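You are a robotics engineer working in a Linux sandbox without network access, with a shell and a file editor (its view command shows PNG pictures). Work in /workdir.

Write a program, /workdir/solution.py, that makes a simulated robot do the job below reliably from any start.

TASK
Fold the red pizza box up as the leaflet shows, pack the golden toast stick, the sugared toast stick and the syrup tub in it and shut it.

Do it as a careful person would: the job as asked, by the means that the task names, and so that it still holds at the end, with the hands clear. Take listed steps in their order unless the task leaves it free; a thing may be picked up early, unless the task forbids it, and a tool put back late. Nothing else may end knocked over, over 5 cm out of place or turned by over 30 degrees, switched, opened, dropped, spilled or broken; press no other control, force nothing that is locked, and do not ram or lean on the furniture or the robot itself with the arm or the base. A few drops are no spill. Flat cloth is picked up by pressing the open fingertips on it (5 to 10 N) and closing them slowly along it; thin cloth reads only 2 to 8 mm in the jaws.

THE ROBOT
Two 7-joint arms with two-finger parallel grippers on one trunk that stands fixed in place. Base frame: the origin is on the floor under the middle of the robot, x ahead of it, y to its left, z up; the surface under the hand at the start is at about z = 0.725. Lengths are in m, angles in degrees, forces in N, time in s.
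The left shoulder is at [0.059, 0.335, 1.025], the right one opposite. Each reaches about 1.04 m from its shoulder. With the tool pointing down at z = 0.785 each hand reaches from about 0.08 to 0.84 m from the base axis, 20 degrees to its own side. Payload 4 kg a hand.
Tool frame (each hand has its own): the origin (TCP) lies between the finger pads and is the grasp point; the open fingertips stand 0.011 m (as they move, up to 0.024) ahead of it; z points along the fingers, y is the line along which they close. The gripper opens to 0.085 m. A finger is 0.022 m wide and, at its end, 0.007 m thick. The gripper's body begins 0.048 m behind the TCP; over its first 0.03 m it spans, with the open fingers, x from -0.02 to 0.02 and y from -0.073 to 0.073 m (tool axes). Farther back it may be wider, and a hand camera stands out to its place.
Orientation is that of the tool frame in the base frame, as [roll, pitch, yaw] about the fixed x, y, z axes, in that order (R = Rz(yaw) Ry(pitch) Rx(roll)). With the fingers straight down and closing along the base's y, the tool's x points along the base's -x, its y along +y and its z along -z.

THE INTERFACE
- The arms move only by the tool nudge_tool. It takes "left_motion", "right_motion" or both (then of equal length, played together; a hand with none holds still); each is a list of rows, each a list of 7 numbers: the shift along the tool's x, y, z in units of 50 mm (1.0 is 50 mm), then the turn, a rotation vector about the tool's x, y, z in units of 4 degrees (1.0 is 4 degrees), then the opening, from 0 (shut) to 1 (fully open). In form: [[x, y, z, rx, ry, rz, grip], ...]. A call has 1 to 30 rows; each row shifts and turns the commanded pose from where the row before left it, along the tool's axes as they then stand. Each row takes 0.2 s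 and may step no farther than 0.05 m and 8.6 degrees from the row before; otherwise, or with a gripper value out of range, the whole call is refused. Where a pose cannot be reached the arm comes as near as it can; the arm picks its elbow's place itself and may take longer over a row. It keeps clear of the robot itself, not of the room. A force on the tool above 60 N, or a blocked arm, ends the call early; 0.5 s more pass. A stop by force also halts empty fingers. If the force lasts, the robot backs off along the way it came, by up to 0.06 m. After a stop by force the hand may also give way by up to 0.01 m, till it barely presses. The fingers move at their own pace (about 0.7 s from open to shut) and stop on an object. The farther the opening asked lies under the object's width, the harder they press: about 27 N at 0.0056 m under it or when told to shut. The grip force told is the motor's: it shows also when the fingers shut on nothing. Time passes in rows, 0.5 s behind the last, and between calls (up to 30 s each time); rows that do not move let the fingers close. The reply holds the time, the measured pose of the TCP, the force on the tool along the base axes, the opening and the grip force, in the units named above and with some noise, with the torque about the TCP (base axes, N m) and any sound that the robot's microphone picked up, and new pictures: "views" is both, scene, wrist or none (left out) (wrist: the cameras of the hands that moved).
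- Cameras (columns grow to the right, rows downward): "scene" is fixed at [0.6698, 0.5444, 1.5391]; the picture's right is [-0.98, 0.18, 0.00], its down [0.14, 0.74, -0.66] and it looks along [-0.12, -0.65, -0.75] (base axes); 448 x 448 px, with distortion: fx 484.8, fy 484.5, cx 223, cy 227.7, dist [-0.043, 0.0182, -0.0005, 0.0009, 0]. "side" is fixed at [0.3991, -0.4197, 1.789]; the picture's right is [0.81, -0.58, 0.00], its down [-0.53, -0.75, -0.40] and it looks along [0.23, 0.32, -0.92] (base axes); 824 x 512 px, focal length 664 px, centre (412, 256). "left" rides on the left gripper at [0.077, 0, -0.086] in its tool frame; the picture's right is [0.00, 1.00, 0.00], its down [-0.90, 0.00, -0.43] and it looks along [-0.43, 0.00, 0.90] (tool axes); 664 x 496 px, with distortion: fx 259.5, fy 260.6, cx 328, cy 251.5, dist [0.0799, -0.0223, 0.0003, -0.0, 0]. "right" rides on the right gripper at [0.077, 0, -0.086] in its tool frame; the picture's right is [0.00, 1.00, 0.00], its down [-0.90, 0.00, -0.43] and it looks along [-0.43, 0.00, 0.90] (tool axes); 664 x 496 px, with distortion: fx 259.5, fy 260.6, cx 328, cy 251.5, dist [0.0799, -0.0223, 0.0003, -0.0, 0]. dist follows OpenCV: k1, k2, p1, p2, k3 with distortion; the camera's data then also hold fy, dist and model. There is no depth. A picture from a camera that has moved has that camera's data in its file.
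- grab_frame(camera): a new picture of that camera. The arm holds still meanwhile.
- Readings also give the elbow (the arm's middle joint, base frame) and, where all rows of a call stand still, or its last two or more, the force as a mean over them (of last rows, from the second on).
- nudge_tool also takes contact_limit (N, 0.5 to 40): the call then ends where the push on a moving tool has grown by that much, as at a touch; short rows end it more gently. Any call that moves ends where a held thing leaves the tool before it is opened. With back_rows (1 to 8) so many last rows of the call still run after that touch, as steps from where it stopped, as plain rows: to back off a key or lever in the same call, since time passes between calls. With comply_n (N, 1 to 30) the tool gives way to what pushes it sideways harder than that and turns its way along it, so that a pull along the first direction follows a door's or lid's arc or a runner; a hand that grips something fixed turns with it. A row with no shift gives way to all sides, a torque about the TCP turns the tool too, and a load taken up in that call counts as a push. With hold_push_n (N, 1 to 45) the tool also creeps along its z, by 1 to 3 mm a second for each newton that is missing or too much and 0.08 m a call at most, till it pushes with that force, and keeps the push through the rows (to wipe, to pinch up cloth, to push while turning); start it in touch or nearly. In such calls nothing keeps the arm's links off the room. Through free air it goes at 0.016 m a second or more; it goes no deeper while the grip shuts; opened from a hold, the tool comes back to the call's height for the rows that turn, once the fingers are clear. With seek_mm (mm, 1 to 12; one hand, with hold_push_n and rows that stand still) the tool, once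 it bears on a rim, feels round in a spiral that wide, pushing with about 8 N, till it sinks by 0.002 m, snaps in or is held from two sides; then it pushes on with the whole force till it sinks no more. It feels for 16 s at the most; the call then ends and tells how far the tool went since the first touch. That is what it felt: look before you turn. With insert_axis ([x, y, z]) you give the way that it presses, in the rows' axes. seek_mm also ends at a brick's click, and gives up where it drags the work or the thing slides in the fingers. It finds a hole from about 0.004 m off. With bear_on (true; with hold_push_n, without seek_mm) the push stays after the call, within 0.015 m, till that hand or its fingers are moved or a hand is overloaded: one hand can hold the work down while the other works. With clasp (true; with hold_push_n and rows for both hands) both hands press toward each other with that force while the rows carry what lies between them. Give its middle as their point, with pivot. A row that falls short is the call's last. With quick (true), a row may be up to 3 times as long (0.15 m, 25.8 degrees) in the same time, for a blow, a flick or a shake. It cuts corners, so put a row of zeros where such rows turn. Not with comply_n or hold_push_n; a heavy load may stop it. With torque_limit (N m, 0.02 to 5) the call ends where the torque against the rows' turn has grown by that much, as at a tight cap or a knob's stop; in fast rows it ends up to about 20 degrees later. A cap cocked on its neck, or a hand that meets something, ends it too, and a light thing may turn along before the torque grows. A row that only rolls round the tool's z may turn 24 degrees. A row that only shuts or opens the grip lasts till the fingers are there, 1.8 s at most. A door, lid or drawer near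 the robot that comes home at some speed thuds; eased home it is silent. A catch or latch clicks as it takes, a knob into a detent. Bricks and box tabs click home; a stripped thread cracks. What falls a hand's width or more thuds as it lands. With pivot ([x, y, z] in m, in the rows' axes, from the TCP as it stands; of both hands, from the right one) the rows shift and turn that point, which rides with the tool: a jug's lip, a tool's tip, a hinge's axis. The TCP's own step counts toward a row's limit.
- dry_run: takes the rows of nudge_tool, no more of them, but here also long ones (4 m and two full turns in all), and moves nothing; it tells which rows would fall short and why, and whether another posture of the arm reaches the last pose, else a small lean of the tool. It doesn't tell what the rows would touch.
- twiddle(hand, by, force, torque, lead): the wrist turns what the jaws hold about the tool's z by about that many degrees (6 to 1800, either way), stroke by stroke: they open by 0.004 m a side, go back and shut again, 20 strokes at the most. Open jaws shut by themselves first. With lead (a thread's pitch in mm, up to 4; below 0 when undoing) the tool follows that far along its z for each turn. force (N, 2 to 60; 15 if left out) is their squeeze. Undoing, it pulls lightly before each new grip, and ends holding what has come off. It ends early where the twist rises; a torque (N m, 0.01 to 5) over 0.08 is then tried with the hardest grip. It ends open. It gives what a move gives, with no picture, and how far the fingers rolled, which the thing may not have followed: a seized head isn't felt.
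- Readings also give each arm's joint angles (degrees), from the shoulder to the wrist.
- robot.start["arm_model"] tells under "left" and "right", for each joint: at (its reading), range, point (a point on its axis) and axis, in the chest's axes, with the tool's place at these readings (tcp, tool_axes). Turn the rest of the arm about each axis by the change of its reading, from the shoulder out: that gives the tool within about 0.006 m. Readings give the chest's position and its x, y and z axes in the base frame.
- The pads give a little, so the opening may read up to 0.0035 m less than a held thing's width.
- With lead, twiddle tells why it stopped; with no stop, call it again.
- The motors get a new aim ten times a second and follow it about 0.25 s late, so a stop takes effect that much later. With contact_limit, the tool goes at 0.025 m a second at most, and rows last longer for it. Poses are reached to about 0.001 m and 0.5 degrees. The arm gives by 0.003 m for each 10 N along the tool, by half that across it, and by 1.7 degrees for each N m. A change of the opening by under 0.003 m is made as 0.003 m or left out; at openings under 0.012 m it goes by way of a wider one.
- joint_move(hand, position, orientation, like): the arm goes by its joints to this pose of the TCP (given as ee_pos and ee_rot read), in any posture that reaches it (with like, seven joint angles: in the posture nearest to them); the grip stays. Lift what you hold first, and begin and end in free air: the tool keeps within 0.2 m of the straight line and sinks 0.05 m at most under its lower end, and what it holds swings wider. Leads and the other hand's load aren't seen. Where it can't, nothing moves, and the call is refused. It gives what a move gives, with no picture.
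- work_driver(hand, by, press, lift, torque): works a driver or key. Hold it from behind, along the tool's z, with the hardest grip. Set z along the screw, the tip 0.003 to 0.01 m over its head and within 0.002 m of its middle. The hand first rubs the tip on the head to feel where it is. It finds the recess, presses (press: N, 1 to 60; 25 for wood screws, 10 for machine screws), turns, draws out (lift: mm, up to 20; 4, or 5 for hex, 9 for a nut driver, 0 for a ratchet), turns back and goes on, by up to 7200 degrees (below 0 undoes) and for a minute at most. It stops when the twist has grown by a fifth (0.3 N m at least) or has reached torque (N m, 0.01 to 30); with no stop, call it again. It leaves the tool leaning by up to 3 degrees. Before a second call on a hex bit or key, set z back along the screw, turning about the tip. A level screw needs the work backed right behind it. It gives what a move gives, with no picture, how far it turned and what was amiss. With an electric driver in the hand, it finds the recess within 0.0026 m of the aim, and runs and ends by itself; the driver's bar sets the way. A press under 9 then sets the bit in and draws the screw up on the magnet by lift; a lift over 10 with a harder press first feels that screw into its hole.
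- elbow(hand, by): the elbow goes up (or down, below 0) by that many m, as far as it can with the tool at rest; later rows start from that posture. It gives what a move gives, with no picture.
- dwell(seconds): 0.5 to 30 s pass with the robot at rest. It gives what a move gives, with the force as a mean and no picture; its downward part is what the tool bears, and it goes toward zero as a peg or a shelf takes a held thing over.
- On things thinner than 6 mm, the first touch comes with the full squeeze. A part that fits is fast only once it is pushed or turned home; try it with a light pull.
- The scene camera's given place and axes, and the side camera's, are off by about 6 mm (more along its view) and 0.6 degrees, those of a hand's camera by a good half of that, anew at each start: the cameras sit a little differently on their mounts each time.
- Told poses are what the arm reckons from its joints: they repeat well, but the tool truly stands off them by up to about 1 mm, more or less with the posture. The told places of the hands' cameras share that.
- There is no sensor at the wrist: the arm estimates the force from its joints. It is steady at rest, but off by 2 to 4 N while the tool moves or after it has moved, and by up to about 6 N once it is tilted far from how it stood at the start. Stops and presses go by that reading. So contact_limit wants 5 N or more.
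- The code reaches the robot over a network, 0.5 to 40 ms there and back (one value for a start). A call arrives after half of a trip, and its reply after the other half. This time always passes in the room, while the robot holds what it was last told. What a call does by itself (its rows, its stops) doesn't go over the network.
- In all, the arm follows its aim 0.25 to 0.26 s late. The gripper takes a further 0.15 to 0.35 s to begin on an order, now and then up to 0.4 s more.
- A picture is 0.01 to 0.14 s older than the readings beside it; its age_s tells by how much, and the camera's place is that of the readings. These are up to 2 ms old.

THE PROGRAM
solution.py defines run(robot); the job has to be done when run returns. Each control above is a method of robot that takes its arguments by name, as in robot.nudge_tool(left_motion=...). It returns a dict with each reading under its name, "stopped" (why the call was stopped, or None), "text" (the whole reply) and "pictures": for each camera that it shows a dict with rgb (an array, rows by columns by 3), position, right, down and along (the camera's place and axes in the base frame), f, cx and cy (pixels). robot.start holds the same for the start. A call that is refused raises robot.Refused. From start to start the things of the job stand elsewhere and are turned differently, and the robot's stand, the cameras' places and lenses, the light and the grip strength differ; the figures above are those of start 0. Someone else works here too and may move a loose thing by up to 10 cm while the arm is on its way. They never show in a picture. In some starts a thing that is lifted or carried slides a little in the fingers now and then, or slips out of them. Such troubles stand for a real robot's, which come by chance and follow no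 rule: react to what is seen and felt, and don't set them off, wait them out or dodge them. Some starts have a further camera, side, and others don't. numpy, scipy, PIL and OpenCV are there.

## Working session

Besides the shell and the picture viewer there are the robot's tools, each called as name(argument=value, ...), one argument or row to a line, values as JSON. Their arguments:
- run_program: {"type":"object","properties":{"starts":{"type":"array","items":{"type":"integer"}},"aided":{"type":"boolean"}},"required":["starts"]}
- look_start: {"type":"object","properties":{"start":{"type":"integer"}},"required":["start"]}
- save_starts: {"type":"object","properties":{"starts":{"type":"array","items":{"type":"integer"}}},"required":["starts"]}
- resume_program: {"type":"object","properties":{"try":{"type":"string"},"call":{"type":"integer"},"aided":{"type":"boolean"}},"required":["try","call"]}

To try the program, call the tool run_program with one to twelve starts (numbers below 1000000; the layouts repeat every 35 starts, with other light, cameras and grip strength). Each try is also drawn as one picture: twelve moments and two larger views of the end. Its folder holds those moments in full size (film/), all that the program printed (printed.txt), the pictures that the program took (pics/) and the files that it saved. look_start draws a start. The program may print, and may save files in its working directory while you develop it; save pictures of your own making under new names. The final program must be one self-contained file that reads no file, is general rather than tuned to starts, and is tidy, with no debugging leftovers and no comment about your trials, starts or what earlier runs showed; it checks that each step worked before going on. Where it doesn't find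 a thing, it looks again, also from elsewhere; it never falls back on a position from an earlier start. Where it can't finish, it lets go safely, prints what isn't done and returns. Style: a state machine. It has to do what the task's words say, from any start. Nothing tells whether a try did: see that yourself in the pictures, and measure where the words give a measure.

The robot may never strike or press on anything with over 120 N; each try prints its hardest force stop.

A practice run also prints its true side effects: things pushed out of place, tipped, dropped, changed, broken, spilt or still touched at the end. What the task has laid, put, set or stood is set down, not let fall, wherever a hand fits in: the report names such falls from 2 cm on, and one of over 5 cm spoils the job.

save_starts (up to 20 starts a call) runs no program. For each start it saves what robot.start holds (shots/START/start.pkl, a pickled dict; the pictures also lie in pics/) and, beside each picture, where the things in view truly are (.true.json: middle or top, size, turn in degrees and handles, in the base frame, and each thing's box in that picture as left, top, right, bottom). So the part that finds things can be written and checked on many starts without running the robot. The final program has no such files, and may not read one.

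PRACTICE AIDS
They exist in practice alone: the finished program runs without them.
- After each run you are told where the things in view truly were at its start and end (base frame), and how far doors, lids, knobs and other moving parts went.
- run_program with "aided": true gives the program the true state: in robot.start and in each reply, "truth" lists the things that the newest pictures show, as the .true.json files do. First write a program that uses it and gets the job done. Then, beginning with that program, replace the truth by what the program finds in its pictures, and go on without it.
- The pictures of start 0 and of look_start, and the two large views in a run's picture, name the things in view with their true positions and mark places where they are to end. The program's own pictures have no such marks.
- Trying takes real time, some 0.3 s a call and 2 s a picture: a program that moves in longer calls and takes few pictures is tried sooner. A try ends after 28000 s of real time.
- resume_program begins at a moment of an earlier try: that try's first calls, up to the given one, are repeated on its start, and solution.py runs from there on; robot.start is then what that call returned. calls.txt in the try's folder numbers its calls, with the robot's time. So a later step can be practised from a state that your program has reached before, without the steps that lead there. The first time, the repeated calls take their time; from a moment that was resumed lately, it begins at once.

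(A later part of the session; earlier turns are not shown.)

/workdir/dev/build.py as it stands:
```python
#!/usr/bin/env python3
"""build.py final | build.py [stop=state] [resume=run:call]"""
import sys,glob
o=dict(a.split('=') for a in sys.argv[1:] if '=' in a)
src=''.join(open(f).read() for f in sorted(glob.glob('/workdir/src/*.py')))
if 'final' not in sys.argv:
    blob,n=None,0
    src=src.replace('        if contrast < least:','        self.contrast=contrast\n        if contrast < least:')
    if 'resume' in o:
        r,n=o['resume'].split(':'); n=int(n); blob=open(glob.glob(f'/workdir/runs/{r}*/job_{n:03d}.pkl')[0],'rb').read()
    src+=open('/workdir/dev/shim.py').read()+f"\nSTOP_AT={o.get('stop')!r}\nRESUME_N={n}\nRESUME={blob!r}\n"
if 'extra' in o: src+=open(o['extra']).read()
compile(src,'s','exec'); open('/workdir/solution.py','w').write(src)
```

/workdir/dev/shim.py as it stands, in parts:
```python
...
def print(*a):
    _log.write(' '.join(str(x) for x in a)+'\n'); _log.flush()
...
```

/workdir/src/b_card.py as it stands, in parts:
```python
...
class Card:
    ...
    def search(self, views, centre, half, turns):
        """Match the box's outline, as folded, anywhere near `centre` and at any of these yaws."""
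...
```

```bash
cd /workdir && python3 dev/build.py && cat dev/show.py dev/off.py dev/mtest.py dev/ftest.py dev/errs.py; cat dev/s dev/r dev/sh
```

```text
exec(open('/workdir/dev/off.py').read())
ims=[]
for a in sys.argv[1:]:
    if ':' in a: run,a=a.split(':')
    v,c,t,T=load(run,int(a)); t.fit([v],reaches=(4,3,2)); print(a,t.agreement(v)); im=draw(t,v); cv2.putText(im,a,(10,40),0,1.3,(255,255,255),3); ims.append(im)
tile(ims,2 if len(ims)<5 else 3,900 if len(ims)<5 else 640)
import sys,glob,json,pickle,time,os
src=''.join(open(f).read() for f in sorted(glob.glob('/workdir/src/*.py')))
exec(compile(src,'solution','exec'))
_View=View
class View(_View):
    def __init__(s,name,p,m=np.zeros(6)): _View.__init__(s,p,m); s.name=name
np.set_printoptions(precision=2,suppress=True,linewidth=170)
def truth(s):
    T={}
    for f in glob.glob(f'/workdir/shots/{s}/pics/*.true.json'):
        for t in json.load(open(f))['things']: T[t['name']]=t
    return T
def shot(s): return pickle.load(open(f'/workdir/shots/{s}/start.pkl','rb'))
def pic(path):
    p=json.load(open(path+'.json')); p['rgb']=cv2.imread(path+'.png')[...,::-1]; return p
def draw(card,view,k=2,reach=2):
    im=cv2.resize(view.rgb[...,::-1].astype(np.uint8),None,fx=k,fy=k,interpolation=cv2.INTER_CUBIC)
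    s=card.observe(view,reach)
    if s:
        px=view.project(card.locate(s['names'],s['flat']))
        for p,f,h in zip(px,s['found'],s['hidden']):
            cv2.circle(im,tuple(((p+.5)*k*16-8).astype(int)),int(12*k),(0,255,0) if f else (255,255,0) if h else (255,0,0),-1,cv2.LINE_AA,4)
    return im
AB={'front wall':'FW','wall top':'WT','inner wall':'IW','back wall':'BW','lid':'L','flap':'LF','left side':'LS','right side':'RS','left wing':'LW','right wing':'RW','left front ear':'LFE','right front ear':'RFE','left back ear':'LBE','right back ear':'RBE'}
def load(run,n):
    d=sorted(glob.glob(f'/workdir/runs/{run}*'),key=len)[0]; f=glob.glob(f'{d}/view_{n:03d}_*.pkl')[0]; cam=f[:-4].split('_')[-1]
    belief,T,m=pickle.load(open(f,'rb'))
    tags=sorted(int(os.path.basename(x).split('_')[1]) for x in glob.glob(f'{d}/view_*.pkl'))
    pics=sorted(p for p in glob.glob(f'{d}/pics/*.png') if not os.path.basename(p).startswith('000_'))
    v=View(cam,pic(pics[tags.index(n)][:-4]),m[cam]); c=Card(0,0,0); c.state.update(belief); t=Card(0,0,0); t.state.update(belief)
    if 'box' in T: t.state.update(x=T['box']['centre'][0]*1000,y=T['box']['centre'][1]*1000,yaw=T['box']['yaw'])
    t.state.update({k:x['now'] for k,x in T.items() if k in PANELS and 'now' in x})
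    return v,c,t,T
def tile(ims,cols=2,w=800):
    ims=[cv2.resize(i,(w,w*3//4),interpolation=cv2.INTER_AREA) for i in ims]
    while len(ims)%cols: ims.append(ims[0]*0)
    cv2.imwrite('/workdir/tmp/a.jpg',np.vstack([np.hstack(ims[i:i+cols]) for i in range(0,len(ims),cols)]),[1,90])
# replay every measure of runs offline:  mtest.py run [run..]
exec(open('/workdir/dev/off.py').read())
import re
from multiprocessing import Pool
INV={v:k for k,v in AB.items()}
def one(a):
    run,n,folds=a
    v,c,t,T=load(run,n); t0=time.process_time(); ok=c.measure(v,folds)
    e=[c.state[k]-t.state[k] for k in 'xy']+[wrap(c.state['yaw']-t.state['yaw'])]
    bad={AB[k]:(round(c.state[k]),round(t.state[k])) for k in folds if k in T and abs(c.state[k]-t.state[k])>3.5}
    f,m=c.agreement(v)
    flag=(not ok) or bad or np.hypot(*e[:2])>3 or m>f/4
    return flag,f"{run} {n} {v.name} {ok} {f},{m} {np.round(e,1)} {bad} {time.process_time()-t0:.1f}s"
jobs=[]
for pat in sys.argv[1:]:
  for d in sorted(glob.glob(f'/workdir/runs/{pat}*')):
    seen=set(); cal=False
    for l in open(d+'/log.txt'):
        cal|=l.startswith('== ') and not l.startswith(('== survey','== calib'))
        m=re.match(r'\s+SEE (\d+) ',l)
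        if m and cal and m.group(1) not in seen:
            seen.add(m.group(1)); jobs.append((os.path.basename(d),int(m.group(1)),[INV[x] for x in re.findall(r' ([A-Z]+)=',l)]))
cv2.setNumThreads(1)
R=Pool(os.cpu_count()).map(one,jobs,1)
for f,l in R:
    if f: print(l)
print(len(R),'views')
exec(open('/workdir/dev/off.py').read())
import re
from multiprocessing import Pool
def judge(tag,v,T,area,halves):
    out=[]
    for f in order_of_food():
        t=T.get(f.name)
        if t and t['centre'][2]*1000-725<(15 if not f.round else 19): f.floor=CARD
        ok=f.find(v,area,halves,CLEAR)
        vis=False
        if t:
            c=np.array(t['centre'])*1000; F=Frame(c[0],c[1],t['yaw']); px=v.project(F.out((f.rim+8*f.normals)+(0,0,20)))
            vis=v.shows(px).all() and (px[:,1]<285).all() and (np.abs(area.into(c)[:2])<halves).all()
        e=np.hypot(*(f.frame.origin[:2]-c[:2])) if ok and t else 999
        kind='hit' if ok and e<14 else 'FALSE' if ok else 'MISS' if vis else 'none'
        out.append((kind,f.name,tag,round(float(f.contrast),2),round(float(e),1),round(float(wrap(2*(f.frame.yaw-t['yaw']))/2),1) if kind=='hit' and not f.round else 0,f.floor))
    return out
def a(x):
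    s,cam=x; d=shot(s); T=truth(s); c=np.array(T['sugared toast stick']['centre'])*1000
    return judge(f's{s}{cam}',View(cam,d['pictures'][cam]),T,Frame(c[0],c[1],0),(200,200))
def b(x):
    run,n=x; v,c,t,T=load(run,n); p=v.told_place+v.told_axes[2]*(v.told_place[2]-725)/-v.told_axes[2,2]*0.5
    return judge(f'{run}:{n}',v,T,Frame(p[0],p[1],0),(170,170))
jobs=[]
for pat in sys.argv[1:]:
  for d in sorted(glob.glob(f'/workdir/runs/{pat}*')):
    jobs+=[(os.path.basename(d),int(n)) for n in sorted(set(re.findall(r'FOOD (\d+)',open(d+'/log.txt').read())))]
cv2.setNumThreads(1); P=Pool(2)
for R in (P.map(a,[(s,c) for s in range(35) for c in HANDS]) if 'starts' in sys.argv else [],P.map(b,jobs)):
    R=sum(R,[])
    for n in sorted({r[1] for r in R}):
        h=np.array([r[3:6] for r in R if r[0]=='hit' and r[1]==n]); no=[r[3] for r in R if r[0]=='none' and r[1]==n]
        print(n,len(h),'contrast',np.percentile(h[:,0],[0,10,50]),'err',np.percentile(h[:,1],[50,90,100]),'yaw',np.abs(h[:,2]).max(),'| none',len(no),np.sort(no)[-3:])
    for r in R:
        if r[0].isupper(): print(r)
import sys,glob,re,numpy as np
np.set_printoptions(precision=1,suppress=True)
S={}
for pat in sys.argv[1:]:
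  for d in sorted(glob.glob(f'/workdir/runs/{pat}*')):
    for l in open(d+'/log.txt'):
        m=re.match(r'== (\w+)',l)
        if m: st=m.group(1); k=0
        m=re.search(r'SEE \d+ (\w+) ok .* at \S+ \S+ (\S+) err (\S+) (\S+) (\S+)',l)
        if m and st!='calibrate':
            k+=1; yaw=np.radians(float(m.group(2))); x,y,a=map(float,m.groups()[2:])
            S.setdefault((st,m.group(1),min(k,4),'=' in l),[]).append((x*np.cos(yaw)+y*np.sin(yaw),-x*np.sin(yaw)+y*np.cos(yaw),a))
for k,v in S.items():
    v=np.array(v)
    if len(v)>3: print(k,len(v),'mean',v.mean(0),'sd',v.std(0),'max',np.abs(v).max(0))
#!/usr/bin/env python3
"""summary of runs: states, and anything odd"""
import sys,glob,re
for pat in sys.argv[1:]:
  for d in sorted(glob.glob(f'/workdir/runs/{pat}*')):
    print('---',d.split('/')[-1]); line=''
    for l in open(d+'/log.txt'):
        l=re.sub(' +',' ',l.strip()).split('; the commanded')[0]; odd=False
        m=re.match(r'== (\w+) @ (\d+)',l)
        if m: line+=f' {m.group(1).split("_")[-1][:5]}@{m.group(2)}'; continue
        if l.startswith('['):
            F=[float(x) for f in re.findall(r'F\[([^\]]*)\]',l) for x in f.split()]
            odd='ELBOW' in l or ' Q [' in l or max(map(abs,F),default=0)>46 or re.search(r'tilt ([3-9]|\d\d)',l)
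        elif l.startswith('SEE'):
            e=re.search(r'err (\S+) (\S+) (\S+)',l); f,mi=map(int,re.search(r'\((\d+), (\d+)\)',l).groups())
            odd='BAD' in l or mi>f/3 or (e and 'sides' in line+seen_ and (max(abs(float(e.group(1))),abs(float(e.group(2))))>4.5 or abs(float(e.group(3)))>1.5)) or any(abs(int(a)-int(b))>12 for a,b in re.findall(r'=(-?\d+)\((-?\d+)\)',l))
        elif l.startswith('FOOD'):
            e=re.search(r'err (\S+) (\S+)',l); odd='False' in l or (e and max(abs(float(e.group(1))),abs(float(e.group(2))))>4.5)
        else: odd=not ('click, click' in l or ('left the tool' in l and l.startswith('!!')))
        seen_=globals().get('seen_','') if 'surve' not in line else ''
        if odd:
            if line: print(line); seen_+=line; line=''
            print('    ',l[:210])
#!/bin/bash
# r RUN [nth] : roll details
for d in /workdir/runs/$1*; do echo "-- $(basename $d)"; sed -n '/== roll_front/,/== crease/p' $d/log.txt | grep -v "rise<\|station<\|press<" | sed 's/  */ /g; s/\[ /[/g; s/; the commanded pose.*//; s/-0 /0 /g; s/LS=[0-9]* RS=[0-9]* //; s/<_run_states//; s/ LBE.*//; s/[a-z_<]*roll_front \([lr]\)/\1/; s/ [0-9]*s / /; s/|| [-0-9]* [-0-9]* [0-9]*//; s/BW=-[0-9] //; s/ LFE=\([0-9]*\) RFE=/ \1 /' | cut -c1-130; done
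#!/bin/bash
sed -n '/== shut/,$p' /workdir/runs/$1*/log.txt | grep -v "rise<\|station<" | sed 's/  */ /g; s/LS=[0-9]* RS=[0-9]* //; s/FW=[0-9]* WT=[0-9]* IW=[0-9]* //; s/ LFE.*//; s/<_run_states//; s/_mv2<//' | cut -c1-150
```

run_program(
  starts=[108],
  aided=true,
)

```text
start 108: the program ran to its end; ended at 875 s after 481 calls; force stops 0; side effects: none; picture: runs/069_start108/film.png
truly, at the start (base frame, m): red pizza box middle [0.534, -0.013, 0.726], turned 68.0 degrees; golden toast stick middle [0.702, 0.221, 0.743], turned 107.0 degrees; red pizza box inside top [0.533, -0.013, 0.728], turned 68.0 degrees; sugared toast stick middle [0.644, 0.208, 0.743], turned 98.0 degrees; syrup tub middle [0.58, 0.194, 0.747], turned 103.0 degrees; purple straw middle [0.62, 0.35, 0.8], turned 0.0 degrees; red pizza box left side middle [0.497, -0.108, 0.726], turned to -0.0 degrees (shut 90.0, open 0.0); yellow straw middle [0.67, 0.35, 0.8], turned 0.0 degrees; red pizza box left front ear middle [0.597, -0.148, 0.726], turned to -0.0 degrees (shut 90.0, open 0.0); green straw middle [0.72, 0.35, 0.8], turned 0.0 degrees; red pizza box left back ear middle [0.397, -0.069, 0.726], turned to 0.0 degrees (shut 90.0, open 0.0); red pizza box front wall middle [0.634, -0.053, 0.726], turned to -0.0 degrees (shut 90.0, open 0.0); purple straw cap middle [0.605, 0.42, 0.735], turned -90.0 degrees; red pizza box wall top middle [0.661, -0.063, 0.726], turned to -0.0 degrees (shut 90.0, open 0.0); straw holder middle [0.67, 0.35, 0.741], turned 0.0 degrees; red pizza box inner wall middle [0.687, -0.074, 0.726], turned to -0.0 degrees (shut 90.0, open 0.0)
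truly, at the end (base frame, m): red pizza box middle [0.513, -0.065, 0.726], turned 179.0 degrees; golden toast stick middle [0.701, 0.224, 0.743], turned 105.0 degrees; red pizza box inside top [0.513, -0.067, 0.728], turned 179.0 degrees; sugared toast stick middle [0.644, 0.208, 0.743], turned 98.0 degrees; syrup tub middle [0.58, 0.194, 0.747], turned 103.0 degrees; red pizza box lid flap middle [0.507, -0.303, 0.877], turned to 54.5 degrees (shut 90.0, open 0.0); red pizza box right lid wing middle [0.439, -0.234, 0.824], turned to 96.5 degrees (shut 90.0, open 0.0); red pizza box lid middle [0.509, -0.246, 0.807], turned to 2.5 degrees (shut 90.0, open 0.0); red pizza box left lid wing middle [0.581, -0.238, 0.824], turned to 90.7 degrees (shut 90.0, open 0.0); red pizza box right back ear middle [0.463, -0.14, 0.753], turned to 93.8 degrees (shut 90.0, open 0.0); red pizza box back wall middle [0.511, -0.167, 0.742], turned to 37.5 degrees (shut 90.0, open 0.0); red pizza box left back ear middle [0.56, -0.147, 0.752], turned to 85.2 degrees (shut 90.0, open 0.0); purple straw middle [0.62, 0.35, 0.8], turned 0.0 degrees; red pizza box right side middle [0.436, -0.063, 0.752], turned to 88.9 degrees (shut 90.0, open 0.0); red pizza box wall top middle [0.515, 0.013, 0.778], turned to 85.0 degrees (shut 90.0, open 0.0); yellow straw middle [0.67, 0.35, 0.8], turned 0.0 degrees
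truly, parts that move: red pizza box left side turns from 90 (shut) to 0 (open) degrees: -0 at the start, -0 to 144.8 on the way, 89.3 at the end; red pizza box left front ear turns from 90 (shut) to 0 (open) degrees: -0 at the start, -23.8 to 152 on the way, 89.6 at the end; red pizza box left back ear turns from 90 (shut) to 0 (open) degrees: 0 at the start, -23.7 to 147.7 on the way, 85.2 at the end; red pizza box front wall turns from 90 (shut) to 0 (open) degrees: -0 at the start, -0.2 to 90.6 on the way, 89.5 at the end; red pizza box wall top turns from 90 (shut) to 0 (open) degrees: -0 at the start, -0 to 86.6 on the way, 85 at the end; red pizza box inner wall turns from 90 (shut) to 0 (open) degrees: -0 at the start, -0 to 126.2 on the way, 94.2 at the end; red pizza box right back ear turns from 90 (shut) to 0 (open) degrees: 0 at the start, -25.4 to 163.4 on the way, 93.8 at the end; red pizza box right lid wing turns from 90 (shut) to 0 (open) degrees: 0 at the start, 0 to 164.8 on the way, 96.5 at the end
['packing the golden toast stick', 'packing the sugared toast stick', 'packing the syrup tub', 'shutting the box']
```

```bash
cd /workdir && dev/s 069 | head -60; sed -n '/== pack/,$p' runs/069_start108/log.txt | grep -v "rise<\|station<" | sed 's/  */ /g; s/||.*//' | cut -c1-170 | head -60
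```

```text
--- 069_start108
 surve@0 calib@9
     CAL [(204, 1), (195, 4), (228, 3), (228, 6)] [[-0.0, 1.5, 0.2, -0.0, 0.2, 0.1], [-2.0, 1.8, -1.3, 0.2, -0.1, -0.1]]
 sides@26 sides@71 sides@107 ears@112 ears@128 ears@147 front@151 front@174 tray@198 lid@203 lid@237 lid@262 lid@287 back@292 back@307 pack@312
     FOOD 319 golden toast stick (14, 14) True c=0.40 floor 8.0 [701.1 225.6] err -0.9 4.6 -0.5 z 18
     SEE 326 left BAD (105, 49) at 513 -63 178.5 err -0.3 2.3 -0.5 0.5s
     SEE 326 left BAD (66, 84) at 517 -90 178.5 err 3.9 -25.1 -0.5 0.5s
     SNAG pack: the box is not to be made out
 pack@332
     GAUGE False floor 8 err -0.5 2.8 -0.4 z 18 tilt 0
     SEE 356 left BAD (106, 48) at 513 -63 178.5 err -0.3 2.1 -0.5 0.5s
     SEE 356 left BAD (60, 85) at 512 -94 178.5 err -1.1 -28.7 -0.5 0.5s
     SNAG pack: the box is not to be made out
 pack@362
     GAUGE False floor 8 err -0.8 2.5 -0.6 z 18 tilt 0
     SEE 384 left BAD (107, 47) at 513 -63 178.5 err -0.4 2.1 -0.5 0.5s
     SEE 384 left BAD (60, 87) at 512 -93 178.5 err -1.0 -28.0 -0.5 0.5s
     SNAG pack: the box is not to be made out
 pack@390
     GAUGE False floor 8 err -0.8 2.2 0.1 z 18 tilt 0
     SEE 413 left BAD (107, 47) at 513 -63 178.5 err -0.2 2.2 -0.5 0.5s
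     SEE 413 left BAD (62, 84) at 512 -93 178.5 err -0.9 -28.3 -0.5 0.5s
     SNAG pack: the box is not to be made out
 pack@419
     GAUGE False floor 8 err -0.4 2.3 -0.2 z 18 tilt 0
     SEE 442 left BAD (107, 47) at 513 -63 178.6 err -0.0 2.3 -0.4 0.5s
     SEE 442 left BAD (61, 85) at 512 -93 178.5 err -0.9 -28.0 -0.5 0.5s
     SNAG pack: the box is not to be made out
 pack@448
     GAUGE False floor 8 err -0.6 2.0 -0.4 z 18 tilt 0
     SEE 470 left BAD (105, 48) at 513 -63 178.5 err -0.1 2.0 -0.5 0.5s
     SEE 470 left BAD (62, 87) at 512 -94 178.5 err -0.9 -28.9 -0.5 0.5s
     SNAG pack: the box is not to be made out
 pack@476
     TROUBLE packing the golden toast stick failed 6 times
== pack @ 312 t=600
 FOOD 316 golden toast stick [100 60] True c=0.60 floor 8.0 [701.7 224. ] err -0.3 3.0 -0.2 z 18
 [317] 610s pick<pack l [-180 -293 73] e[0 0 0] F[-1 -1 -0] w41/0 
 FOOD 319 golden toast stick (14, 14) True c=0.40 floor 8.0 [701.1 225.6] err -0.9 4.6 -0.5 z 18
 [320] 611s pick<pack l [-179 -296 41] e[ 1 -1 -0] F[ 0 -1 -0] w41/0 
 [321] 615s pick<pack l [-180 -295 10] e[ 0 -0 -1] F[-0 1 1] w41/0 
 [322] 617s pick<pack l [-180 -295 11] e[0 0 0] F[-0 0 1] w26/3 
 [323] 618s carry<lay l [-180 -296 48] e[ 0 -1 0] F[ 1 -2 -1] w26/3 
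 [324] 621s carry<lay l [-28 0 72] e[-0 0 0] F[-0 -1 0] w26/3 
 SEE 326 left BAD (105, 49) at 513 -63 178.5 err -0.3 2.3 -0.5 0.5s
 SEE 326 left BAD (66, 84) at 517 -90 178.5 err 3.9 -25.1 -0.5 0.5s
SNAG pack: the box is not to be made out
 [327] 628s put_back<let_go l [-179 -295 11] e[ 0 -1 -0] F[-0 -0 -0] w26/3 
 [328] 630s release<let_go l [-179 -296 12] e[ 0 -0 0] F[ 0 -0 -0] w40/0 | r [175 359 261] e[0 0 0] F[-1 -0 2] w0/24 
 [329] 632s withdraw<let_go l [-178 -356 199] e[-0 -1 -1] F[1 0 1] w40/0 | r [174 419 360] e[ 1 1 -0] F[ 1 -1 2] w0/24 
== pack @ 332 t=639
 FOOD 336 golden toast stick (30, 30) True c=0.53 floor 8.0 [701.8 224.8] err -0.2 2.8 -0.7 z 18
 [337] 646s gauge<_gauge2 l [-224 -354 158] e[-0 1 -0] F[ 1 1 -0] w85/0 
 FOOD 339 golden toast stick (30, 30) True c=0.51 floor 8.0 [701.1 224.9] err -0.9 2.9 -0.5 z 18
 [340] 648s gauge<_gauge2 l [-111 -318 158] e[-2 1 -0] F[-1 -0 0] w85/0 
 FOOD 342 golden toast stick (30, 30) True c=0.57 floor 8.0 [701.9 225.1] err -0.1 3.1 -0.4 z 18
 GAUGE False floor 8 err -0.5 2.8 -0.4 z 18 tilt 0
 [343] 651s pick<pack l [-181 -294 73] e[-1 0 -0] F[-0 -0 -0] w41/0 
 FOOD 345 golden toast stick (14, 14) True c=0.39 floor 8.0 [701.2 226.1] err -0.8 4.1 -0.6 z 18
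 [346] 653s pick<pack l [-180 -295 40] e[-0 1 -1] F[-0 -1 -1] w41/0 
 [347] 656s pick<pack l [-181 -295 10] e[-1 0 -1] F[ 0 -1 0] w41/0 
 !! 348 ['stopped in row 8 (left hand): the held thing left the tool; the commanded pose is now the measured one']
 [349] 660s pick<pack l [-180 -296 11] e[-0 -0 -0] F[-0 -2 -1] w26/1 
 !! 350 ['stopped in row 8 (left hand): the held thing left the tool; the commanded pose is now the measured one']
 [351] 663s pick<pack l [-180 -296 11] e[-0 -0 -0] F[ 0 -1 -1] w25/1 
 [352] 665s pick<pack l [-180 -296 11] e[-0 -0 -0] F[ 0 -1 -0] w24/5 
 [353] 666s carry<lay l [-180 -296 49] e[-0 -0 1] F[ 1 1 -0] w24/4 
 [354] 670s carry<lay l [-28 -0 72] e[-0 -0 -0] F[-1 0 1] w24/5 
 SEE 356 left BAD (106, 48) at 513 -63 178.5 err -0.3 2.1 -0.5 0.5s
 SEE 356 left BAD (60, 85) at 512 -94 178.5 err -1.1 -28.7 -0.5 0.5s
SNAG pack: the box is not to be made out
 [357] 677s put_back<let_go l [-179 -296 11] e[ 1 -1 -0] F[-1 0 -0] w24/4 
 [358] 678s release<let_go l [-179 -297 12] e[ 0 -1 0] F[-1 0 -1] w39/0 | r [175 360 260] e[0 0 0] F[1 1 2] w0/24 
 [359] 680s withdraw<let_go l [-177 -357 200] e[ 1 -1 0] F[ 0 0 -1] w39/0 | r [174 420 360] e[-0 0 0] F[ 2 -2 2] w0/24 
== pack @ 362 t=687
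 FOOD 366 golden toast stick (30, 30) True c=0.51 floor 8.0 [701.5 225.8] err -0.5 2.8 -0.8 z 18
 [367] 692s gauge<_gauge2 l [-223 -357 158] e[ 1 -1 0] F[ 1 -0 1] w85/0 
 FOOD 369 golden toast stick (30, 30) True c=0.51 floor 8.0 [700.8 225.7] err -1.2 2.7 -0.6 z 18
 [370] 694s gauge<_gauge2 l [-109 -320 159] e[ 1 -0 1] F[-0 1 0] w85/0 
 FOOD 372 golden toast stick (30, 30) True c=0.54 floor 8.0 [701.5 225.7] err -0.5 2.7 -0.6 z 18
 GAUGE False floor 8 err -0.8 2.5 -0.6 z 18 tilt 0
 [373] 697s pick<pack l [-179 -295 73] e[0 0 0] F[0 1 2] w41/0 
 FOOD 375 golden toast stick (14, 14) True c=0.40 floor 8.0 [700.9 227. ] err -1.1 4.0 -0.8 z 18
 [376] 698s pick<pack l [-179 -296 41] e[ 0 0 -0] F[-0 0 -1] w41/0 
 [377] 702s pick<pack l [-179 -297 11] e[ 0 -0 -0] F[-1 -0 0] w41/0 
 [378] 704s pick<pack l [-179 -297 11] e[ 0 -0 -0] F[-1 -0 0] w25/1 
 [379] 706s pick<pack l [-179 -297 11] e[ 0 -0 -0] F[-1 -1 0] w25/1 
 [380] 709s pick<pack l [-179 -297 11] e[ 0 -0 -0] F[-1 -1 0] w24/4 
 [381] 710s carry<lay l [-179 -297 48] e[ 1 -0 -0] F[-1 -2 -1] w24/5 
 [382] 713s carry<lay l [-27 -1 71] e[ 1 -1 -1] F[-1 -0 -0] w24/4 
 SEE 384 left BAD (107, 47) at 513 -63 178.5 err -0.4 2.1 -0.5 0.5s
 SEE 384 left BAD (60, 87) at 512 -93 178.5 err -1.0 -28.0 -0.5 0.5s
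SNAG pack: the box is not to be made out
 [385] 720s put_back<let_go l [-179 -297 11] e[ 1 -1 -0] F[-0 -2 2] w24/4 
 [386] 722s release<let_go l [-178 -298 12] e[ 1 -1 -0] F[ 0 -2 1] w39/0 | r [175 359 261] e[-0 -0 0] F[-0 1 2] w0/24 
```

```bash
cd /workdir && python3 dev/show.py 069:326 066_start41:$(grep -A40 '== pack' runs/066_start41/log.txt | grep -m1 'SEE' | awk '{print $2}'); python3 - <<'E'
import glob,re,numpy as np
R=[]
for d in sorted(glob.glob('/workdir/runs/06[0-9]*')):
    try: L=open(d+'/log.txt').read().split('\n')
    except: continue
    st=None;prev=''
    for l in L:
        m=re.match(r'== (\w+)',l)
        if m: st=m.group(1)
        m=re.search(r'SEE (\d+) (\w+) (\w+) \((\d+), (\d+)\)',l)
        if m: R.append((st,prev,m.group(2),int(m.group(4)),int(m.group(5)),d[-12:],m.group(1)))
        m=re.match(r' \[\d+\] \d+s (\S+)',l)
        if m: prev=m.group(1)
G={}
for r in R: G.setdefault(r[:3],[]).append(r)
for k,v in G.items():
    q=np.array([r[4]/max(r[3],1) for r in v]); w=v[q.argmax()]
    print(k,len(v),'found min',min(r[3] for r in v),'miss share',np.percentile(q,[50,90,100]).round(2),w[-2:])
E
```

```text
326 (np.int64(104), np.int64(49))
316 (np.int64(107), np.int64(16))
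('roll_front', 'station<inspect', 'right') 28 found min 211 miss share [0.02 0.04 0.11] ('069_start108', '178')
('roll_front', 'station<get_set', 'left') 28 found min 175 miss share [0.07 0.1  0.12] ('/061_start21', '170')
('check_tray', 'station<inspect', 'right') 28 found min 175 miss share [0.01 0.01 0.01] ('/062_start34', '205')
('fold_sides', 'station<inspect', 'right') 140 found min 20 miss share [0.01 0.02 9.85] ('/065_start36', '41')
('fold_sides', 'station<get_set', 'right') 110 found min 163 miss share [0.   0.02 0.07] ('/066_start43', '35')
('fold_sides', 'press<pin', 'right') 54 found min 192 miss share [0.   0.01 0.02] ('/062_start27', '49')
('fold_sides', 'pry<crease', 'right') 54 found min 180 miss share [0.   0.01 0.02] ('/062_start29', '93')
('fold_ears', 'station<inspect', 'right') 81 found min 232 miss share [0.01 0.02 0.04] ('/062_start29', '141')
('fold_ears', 'station<get_set', 'right') 27 found min 165 miss share [0.03 0.04 0.1 ] ('/066_start45', '111')
('fold_ears', 'station<get_set', 'left') 27 found min 113 miss share [0.02 0.04 0.05] ('/066_start42', '126')
('raise_front', 'station<inspect', 'right') 27 found min 226 miss share [0.02 0.05 0.06] ('/066_start48', '134')
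('raise_front', 'station<get_set', 'left') 27 found min 164 miss share [0.01 0.02 0.05] ('/065_start38', '158')
('raise_front', 'press<pin', 'left') 27 found min 164 miss share [0.01 0.02 0.08] ('/065_start38', '162')
('raise_front', 'pry<raise_front', 'left') 27 found min 148 miss share [0.01 0.02 0.05] ('/065_start38', '169')
('crease_lid', 'station<inspect', 'right') 140 found min 213 miss share [0.01 0.02 0.03] ('/065_start38', '266')
('crease_lid', 'station<get_set', 'right') 113 found min 93 miss share [0.01 0.04 0.08] ('/065_start38', '209')
('crease_lid', 'press<pin', 'right') 86 found min 94 miss share [0.01 0.02 0.05] ('/062_start34', '252')
('crease_lid', 'pry<crease', 'right') 79 found min 95 miss share [0.01 0.02 0.05] ('/061_start18', '273')
('raise_back', 'station<inspect', 'right') 52 found min 264 miss share [0.01 0.01 0.02] ('/062_start27', '284')
('raise_back', 'station<get_set', 'right') 26 found min 143 miss share [0.02 0.03 0.09] ('069_start108', '301')
('pack', 'carry<lay', 'left') 87 found min 60 miss share [0.15 0.44 1.45] ('069_start108', '384')
('pack', 'station<pack', 'left') 75 found min 144 miss share [0.   0.   0.01] ('/061_start21', '340')
('shut', 'station<inspect', 'right') 72 found min 34 miss share [0.02 0.75 4.03] ('/063_start29', '399')
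```

View /workdir/tmp/a.jpg

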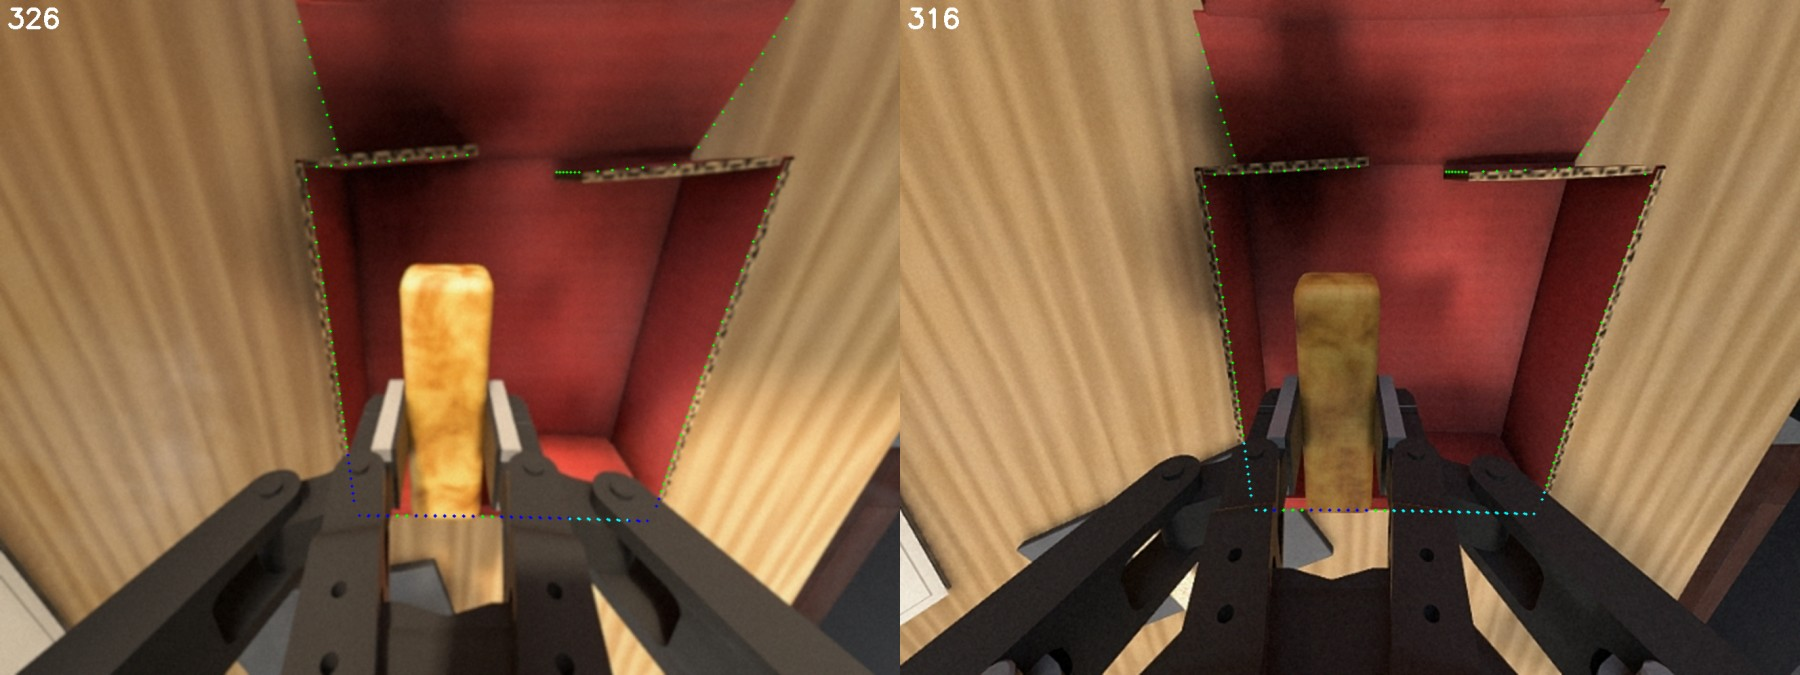

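```bash
cd /workdir && cat > solution.py <<'E'
def run(robot):
    s = robot.start
    print({k: s[k] for k in ('t', 'stopped', 'left_ee_pos', 'left_gripper_width', 'left_finger_force', 'left_force')})
    print(s['text'][:300])
E
```

```text
(no output)
```

resume_program(
  try="068_start108",
  call=357,
)

```text
start 108: the program ran to its end; ended at 679 s after 0 calls; force stops 0; side effects: box stick plain is still touched; picture: runs/070_start108/film.png
truly, at the start (base frame, m): red pizza box middle [0.534, -0.013, 0.726], turned 68.0 degrees; golden toast stick middle [0.702, 0.221, 0.743], turned 107.0 degrees; red pizza box inside top [0.533, -0.013, 0.728], turned 68.0 degrees; sugared toast stick middle [0.644, 0.208, 0.743], turned 98.0 degrees; syrup tub middle [0.58, 0.194, 0.747], turned 103.0 degrees; purple straw middle [0.62, 0.35, 0.8], turned 0.0 degrees; red pizza box left side middle [0.497, -0.108, 0.726], turned to -0.0 degrees (shut 90.0, open 0.0); yellow straw middle [0.67, 0.35, 0.8], turned 0.0 degrees; red pizza box left front ear middle [0.597, -0.148, 0.726], turned to -0.0 degrees (shut 90.0, open 0.0); green straw middle [0.72, 0.35, 0.8], turned 0.0 degrees; red pizza box left back ear middle [0.397, -0.069, 0.726], turned to 0.0 degrees (shut 90.0, open 0.0); red pizza box front wall middle [0.634, -0.053, 0.726], turned to -0.0 degrees (shut 90.0, open 0.0); purple straw cap middle [0.605, 0.42, 0.735], turned -90.0 degrees; red pizza box wall top middle [0.661, -0.063, 0.726], turned to -0.0 degrees (shut 90.0, open 0.0); straw holder middle [0.67, 0.35, 0.741], turned 0.0 degrees; red pizza box inner wall middle [0.687, -0.074, 0.726], turned to -0.0 degrees (shut 90.0, open 0.0)
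truly, at the end (base frame, m): red pizza box middle [0.512, -0.066, 0.726], turned 179.0 degrees; golden toast stick middle [0.701, 0.222, 0.743], turned 107.0 degrees; red pizza box inside top [0.512, -0.068, 0.728], turned 179.0 degrees; sugared toast stick middle [0.644, 0.208, 0.743], turned 98.0 degrees; syrup tub middle [0.58, 0.194, 0.747], turned 103.0 degrees; serving slate middle [0.639, 0.207, 0.729], turned 103.0 degrees; straw holder middle [0.67, 0.35, 0.741], turned 0.0 degrees; green straw middle [0.72, 0.35, 0.8], turned 0.0 degrees; yellow straw middle [0.67, 0.35, 0.8], turned 0.0 degrees; purple straw middle [0.62, 0.35, 0.8], turned 0.0 degrees; green straw cap middle [0.67, 0.42, 0.735], turned -90.0 degrees; yellow straw cap middle [0.735, 0.42, 0.735], turned -90.0 degrees; purple straw cap middle [0.605, 0.42, 0.735], turned -90.0 degrees; red pizza box lid flap middle [0.507, -0.307, 0.873], turned to 54.4 degrees (shut 90.0, open 0.0); red pizza box left front ear middle [0.56, 0.012, 0.752], turned to 89.6 degrees (shut 90.0, open 0.0); red pizza box front wall middle [0.513, 0.016, 0.752], turned to 89.4 degrees (shut 90.0, open 0.0)
truly, parts that move: red pizza box left side turns from 90 (shut) to 0 (open) degrees: -0 at the start, -0 to 145.5 on the way, 89.5 at the end; red pizza box left front ear turns from 90 (shut) to 0 (open) degrees: -0 at the start, -25.5 to 152.6 on the way, 89.6 at the end; red pizza box left back ear turns from 90 (shut) to 0 (open) degrees: 0 at the start, -25.5 to 151.9 on the way, 87 at the end; red pizza box front wall turns from 90 (shut) to 0 (open) degrees: -0 at the start, -0.2 to 90.6 on the way, 89.4 at the end; red pizza box wall top turns from 90 (shut) to 0 (open) degrees: -0 at the start,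 -0 to 87.5 on the way, 86.2 at the end; red pizza box inner wall turns from 90 (shut) to 0 (open) degrees: -0 at the start, -0 to 123.5 on the way, 93 at the end; red pizza box right back ear turns from 90 (shut) to 0 (open) degrees: 0 at the start, -21.8 to 158.4 on the way, 90.7 at the end; red pizza box right lid wing turns from 90 (shut) to 0 (open) degrees: 0 at the start, 0 to 166.3 on the way, 97.4 at the end
{'t': 679.2, 'stopped': 'stopped in row 1 (left hand): the held thing left the tool; the commanded pose is now the measured one', 'left_ee_pos': [0.6997, 0.2259, 0.7594], 'left_gripper_width': 0.0248, 'left_finger_force': 3.2, 'left_force': [1.9, 0.6, 0.5]}
t: 679.2
left_ee_pos: [0.6997, 0.2259, 0.7594]
left_ee_rot: [180.0, 0.1, -73.5]
left_force: [1.9, 0.6, 0.5]
left_ft_torque: [-0.19, 0.2, 0.08]
left_gripper_width: 0.0248
left_finger_force: 3.2
left_joint angles: [-3.6, 66.9, -34.3, 55.5, 34.6, 66.2, 46.6]
left_elbow: [0.445, 0.361, 1.193]
right_ee_p
```

resume_program(
  try="068_start108",
  call=359,
)

```text
start 108: the program ran to its end; ended at 682 s after 0 calls; force stops 0; side effects: box stick plain is still touched; picture: runs/071_start108/film.png
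truly, at the start (base frame, m): red pizza box middle [0.534, -0.013, 0.726], turned 68.0 degrees; golden toast stick middle [0.702, 0.221, 0.743], turned 107.0 degrees; red pizza box inside top [0.533, -0.013, 0.728], turned 68.0 degrees; sugared toast stick middle [0.644, 0.208, 0.743], turned 98.0 degrees; syrup tub middle [0.58, 0.194, 0.747], turned 103.0 degrees; purple straw middle [0.62, 0.35, 0.8], turned 0.0 degrees; red pizza box left side middle [0.497, -0.108, 0.726], turned to -0.0 degrees (shut 90.0, open 0.0); yellow straw middle [0.67, 0.35, 0.8], turned 0.0 degrees; red pizza box left front ear middle [0.597, -0.148, 0.726], turned to -0.0 degrees (shut 90.0, open 0.0); green straw middle [0.72, 0.35, 0.8], turned 0.0 degrees; red pizza box left back ear middle [0.397, -0.069, 0.726], turned to 0.0 degrees (shut 90.0, open 0.0); red pizza box front wall middle [0.634, -0.053, 0.726], turned to -0.0 degrees (shut 90.0, open 0.0); purple straw cap middle [0.605, 0.42, 0.735], turned -90.0 degrees; red pizza box wall top middle [0.661, -0.063, 0.726], turned to -0.0 degrees (shut 90.0, open 0.0); straw holder middle [0.67, 0.35, 0.741], turned 0.0 degrees; red pizza box inner wall middle [0.687, -0.074, 0.726], turned to -0.0 degrees (shut 90.0, open 0.0)
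truly, at the end (base frame, m): red pizza box middle [0.512, -0.066, 0.726], turned 179.0 degrees; golden toast stick middle [0.7, 0.282, 0.933], turned 107.0 degrees; red pizza box inside top [0.512, -0.068, 0.728], turned 179.0 degrees; sugared toast stick middle [0.644, 0.208, 0.743], turned 98.0 degrees; syrup tub middle [0.58, 0.194, 0.747], turned 103.0 degrees; green straw middle [0.72, 0.35, 0.8], turned 0.0 degrees; yellow straw middle [0.67, 0.35, 0.8], turned 0.0 degrees; purple straw middle [0.62, 0.35, 0.8], turned 0.0 degrees; straw holder middle [0.67, 0.35, 0.741], turned 0.0 degrees; serving slate middle [0.639, 0.207, 0.729], turned 103.0 degrees; green straw cap middle [0.67, 0.42, 0.735], turned -90.0 degrees; yellow straw cap middle [0.735, 0.42, 0.735], turned -90.0 degrees; purple straw cap middle [0.605, 0.42, 0.735], turned -90.0 degrees; purple beaker lid middle [0.575, 0.505, 0.735], turned -90.0 degrees; red pizza box lid flap middle [0.507, -0.307, 0.873], turned to 54.4 degrees (shut 90.0, open 0.0); red pizza box wall top middle [0.513, 0.013, 0.778], turned to 86.2 degrees (shut 90.0, open 0.0)
truly, parts that move: red pizza box left side turns from 90 (shut) to 0 (open) degrees: -0 at the start, -0 to -0 on the way, -0 at the end; red pizza box left front ear turns from 90 (shut) to 0 (open) degrees: -0 at the start, -0 to -0 on the way, -0 at the end; red pizza box left back ear turns from 90 (shut) to 0 (open) degrees: 0 at the start, 0 to 0 on the way, 0 at the end; red pizza box front wall turns from 90 (shut) to 0 (open) degrees: -0 at the start, -0 to 89.4 on the way, 89.4 at the end; red pizza box wall top turns from 90 (shut) to 0 (open) degrees: -0 at the start, -0 to 86.2 on the way, 86.2 at the end; red pizza box inner wall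 turns from 90 (shut) to 0 (open) degrees: -0 at the start, -0 to -0 on the way, -0 at the end; red pizza box lid flap turns from 90 (shut) to 0 (open) degrees: 54.4 at the start, 54.4 to 54.4 on the way, 54.4 at the end; red pizza box right lid wing turns from 90 (shut) to 0 (open) degrees: 97.4 at the start, 97.4 to 97.4 on the way, 97.4 at the end
{'t': 682.2, 'stopped': None, 'left_ee_pos': [0.6993, 0.2856, 0.9492], 'left_gripper_width': 0.0248, 'left_finger_force': 2.6, 'left_force': [1.4, 1.1, -1.1]}
t: 682.2
left_ee_pos: [0.6993, 0.2856, 0.9492]
left_ee_rot: [180.0, -0.1, -73.4]
left_force: [1.4, 1.1, -1.1]
left_ft_torque: [-0.25, 0.28, 0.12]
left_gripper_width: 0.0248
left_finger_force: 2.6
left_joint angles: [-7.5, 55.2, -36.3, 43.4, 29.0, 87.7, 56.9]
left_elbow: [0.399, 0.381, 1.268]
right_e
```

resume_program(
  try="068_start108",
  call=356,
)

```text
start 108: the program ran to its end; ended at 679 s after 0 calls; force stops 0; side effects: box stick plain is still touched; picture: runs/072_start108/film.png
truly, at the start (base frame, m): red pizza box middle [0.534, -0.013, 0.726], turned 68.0 degrees; golden toast stick middle [0.702, 0.221, 0.743], turned 107.0 degrees; red pizza box inside top [0.533, -0.013, 0.728], turned 68.0 degrees; sugared toast stick middle [0.644, 0.208, 0.743], turned 98.0 degrees; syrup tub middle [0.58, 0.194, 0.747], turned 103.0 degrees; purple straw middle [0.62, 0.35, 0.8], turned 0.0 degrees; red pizza box left side middle [0.497, -0.108, 0.726], turned to -0.0 degrees (shut 90.0, open 0.0); yellow straw middle [0.67, 0.35, 0.8], turned 0.0 degrees; red pizza box left front ear middle [0.597, -0.148, 0.726], turned to -0.0 degrees (shut 90.0, open 0.0); green straw middle [0.72, 0.35, 0.8], turned 0.0 degrees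; red pizza box left back ear middle [0.397, -0.069, 0.726], turned to 0.0 degrees (shut 90.0, open 0.0); red pizza box front wall middle [0.634, -0.053, 0.726], turned to -0.0 degrees (shut 90.0, open 0.0); purple straw cap middle [0.605, 0.42, 0.735], turned -90.0 degrees; red pizza box wall top middle [0.661, -0.063, 0.726], turned to -0.0 degrees (shut 90.0, open 0.0); straw holder middle [0.67, 0.35, 0.741], turned 0.0 degrees; red pizza box inner wall middle [0.687, -0.074, 0.726], turned to -0.0 degrees (shut 90.0, open 0.0)
truly, at the end (base frame, m): red pizza box middle [0.512, -0.066, 0.726], turned 179.0 degrees; golden toast stick middle [0.701, 0.222, 0.743], turned 107.0 degrees; red pizza box inside top [0.512, -0.068, 0.728], turned 179.0 degrees; sugared toast stick middle [0.644, 0.208, 0.743], turned 98.0 degrees; syrup tub middle [0.58, 0.194, 0.747], turned 103.0 degrees; serving slate middle [0.639, 0.207, 0.729], turned 103.0 degrees; straw holder middle [0.67, 0.35, 0.741], turned 0.0 degrees; green straw middle [0.72, 0.35, 0.8], turned 0.0 degrees; yellow straw middle [0.67, 0.35, 0.8], turned 0.0 degrees; purple straw middle [0.62, 0.35, 0.8], turned 0.0 degrees; green straw cap middle [0.67, 0.42, 0.735], turned -90.0 degrees; yellow straw cap middle [0.735, 0.42, 0.735], turned -90.0 degrees; purple straw cap middle [0.605, 0.42, 0.735], turned -90.0 degrees; red pizza box lid flap middle [0.507, -0.307, 0.873], turned to 54.4 degrees (shut 90.0, open 0.0); red pizza box left front ear middle [0.56, 0.012, 0.752], turned to 89.6 degrees (shut 90.0, open 0.0); red pizza box front wall middle [0.513, 0.016, 0.752], turned to 89.4 degrees (shut 90.0, open 0.0)
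truly, parts that move: red pizza box left side turns from 90 (shut) to 0 (open) degrees: -0 at the start, -0 to 145.5 on the way, 89.5 at the end; red pizza box left front ear turns from 90 (shut) to 0 (open) degrees: -0 at the start, -25.5 to 152.6 on the way, 89.6 at the end; red pizza box left back ear turns from 90 (shut) to 0 (open) degrees: 0 at the start, -25.5 to 151.9 on the way, 87 at the end; red pizza box front wall turns from 90 (shut) to 0 (open) degrees: -0 at the start, -0.2 to 90.6 on the way, 89.4 at the end; red pizza box wall top turns from 90 (shut) to 0 (open) degrees: -0 at the start, -0 to 87.5 on the way, 86.2 at the end; red pizza box inner wall turns from 90 (shut) to 0 (open) degrees: -0 at the start, -0 to 123.5 on the way, 93 at the end; red pizza box right back ear turns from 90 (shut) to 0 (open) degrees: 0 at the start, -21.8 to 158.4 on the way, 90.7 at the end; red pizza box right lid wing turns from 90 (shut) to 0 (open) degrees: 0 at the start, 0 to 166.3 on the way, 97.4 at the end
{'t': 678.7, 'stopped': None, 'left_ee_pos': [0.6998, 0.2259, 0.7595], 'left_gripper_width': 0.0335, 'left_finger_force': 0.3, 'left_force': [1.9, 0.6, 0.8]}
t: 678.7
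left_ee_pos: [0.6998, 0.2259, 0.7595]
left_ee_rot: [180.0, 0.1, -73.5]
left_force: [1.9, 0.6, 0.8]
left_ft_torque: [-0.2, 0.2, 0.08]
left_gripper_width: 0.0335
left_finger_force: 0.3
left_joint angles: [-3.6, 66.9, -34.2, 55.5, 34.6, 66.2, 46.6]
left_elbow: [0.445, 0.361, 1.193]
right_ee_po
```

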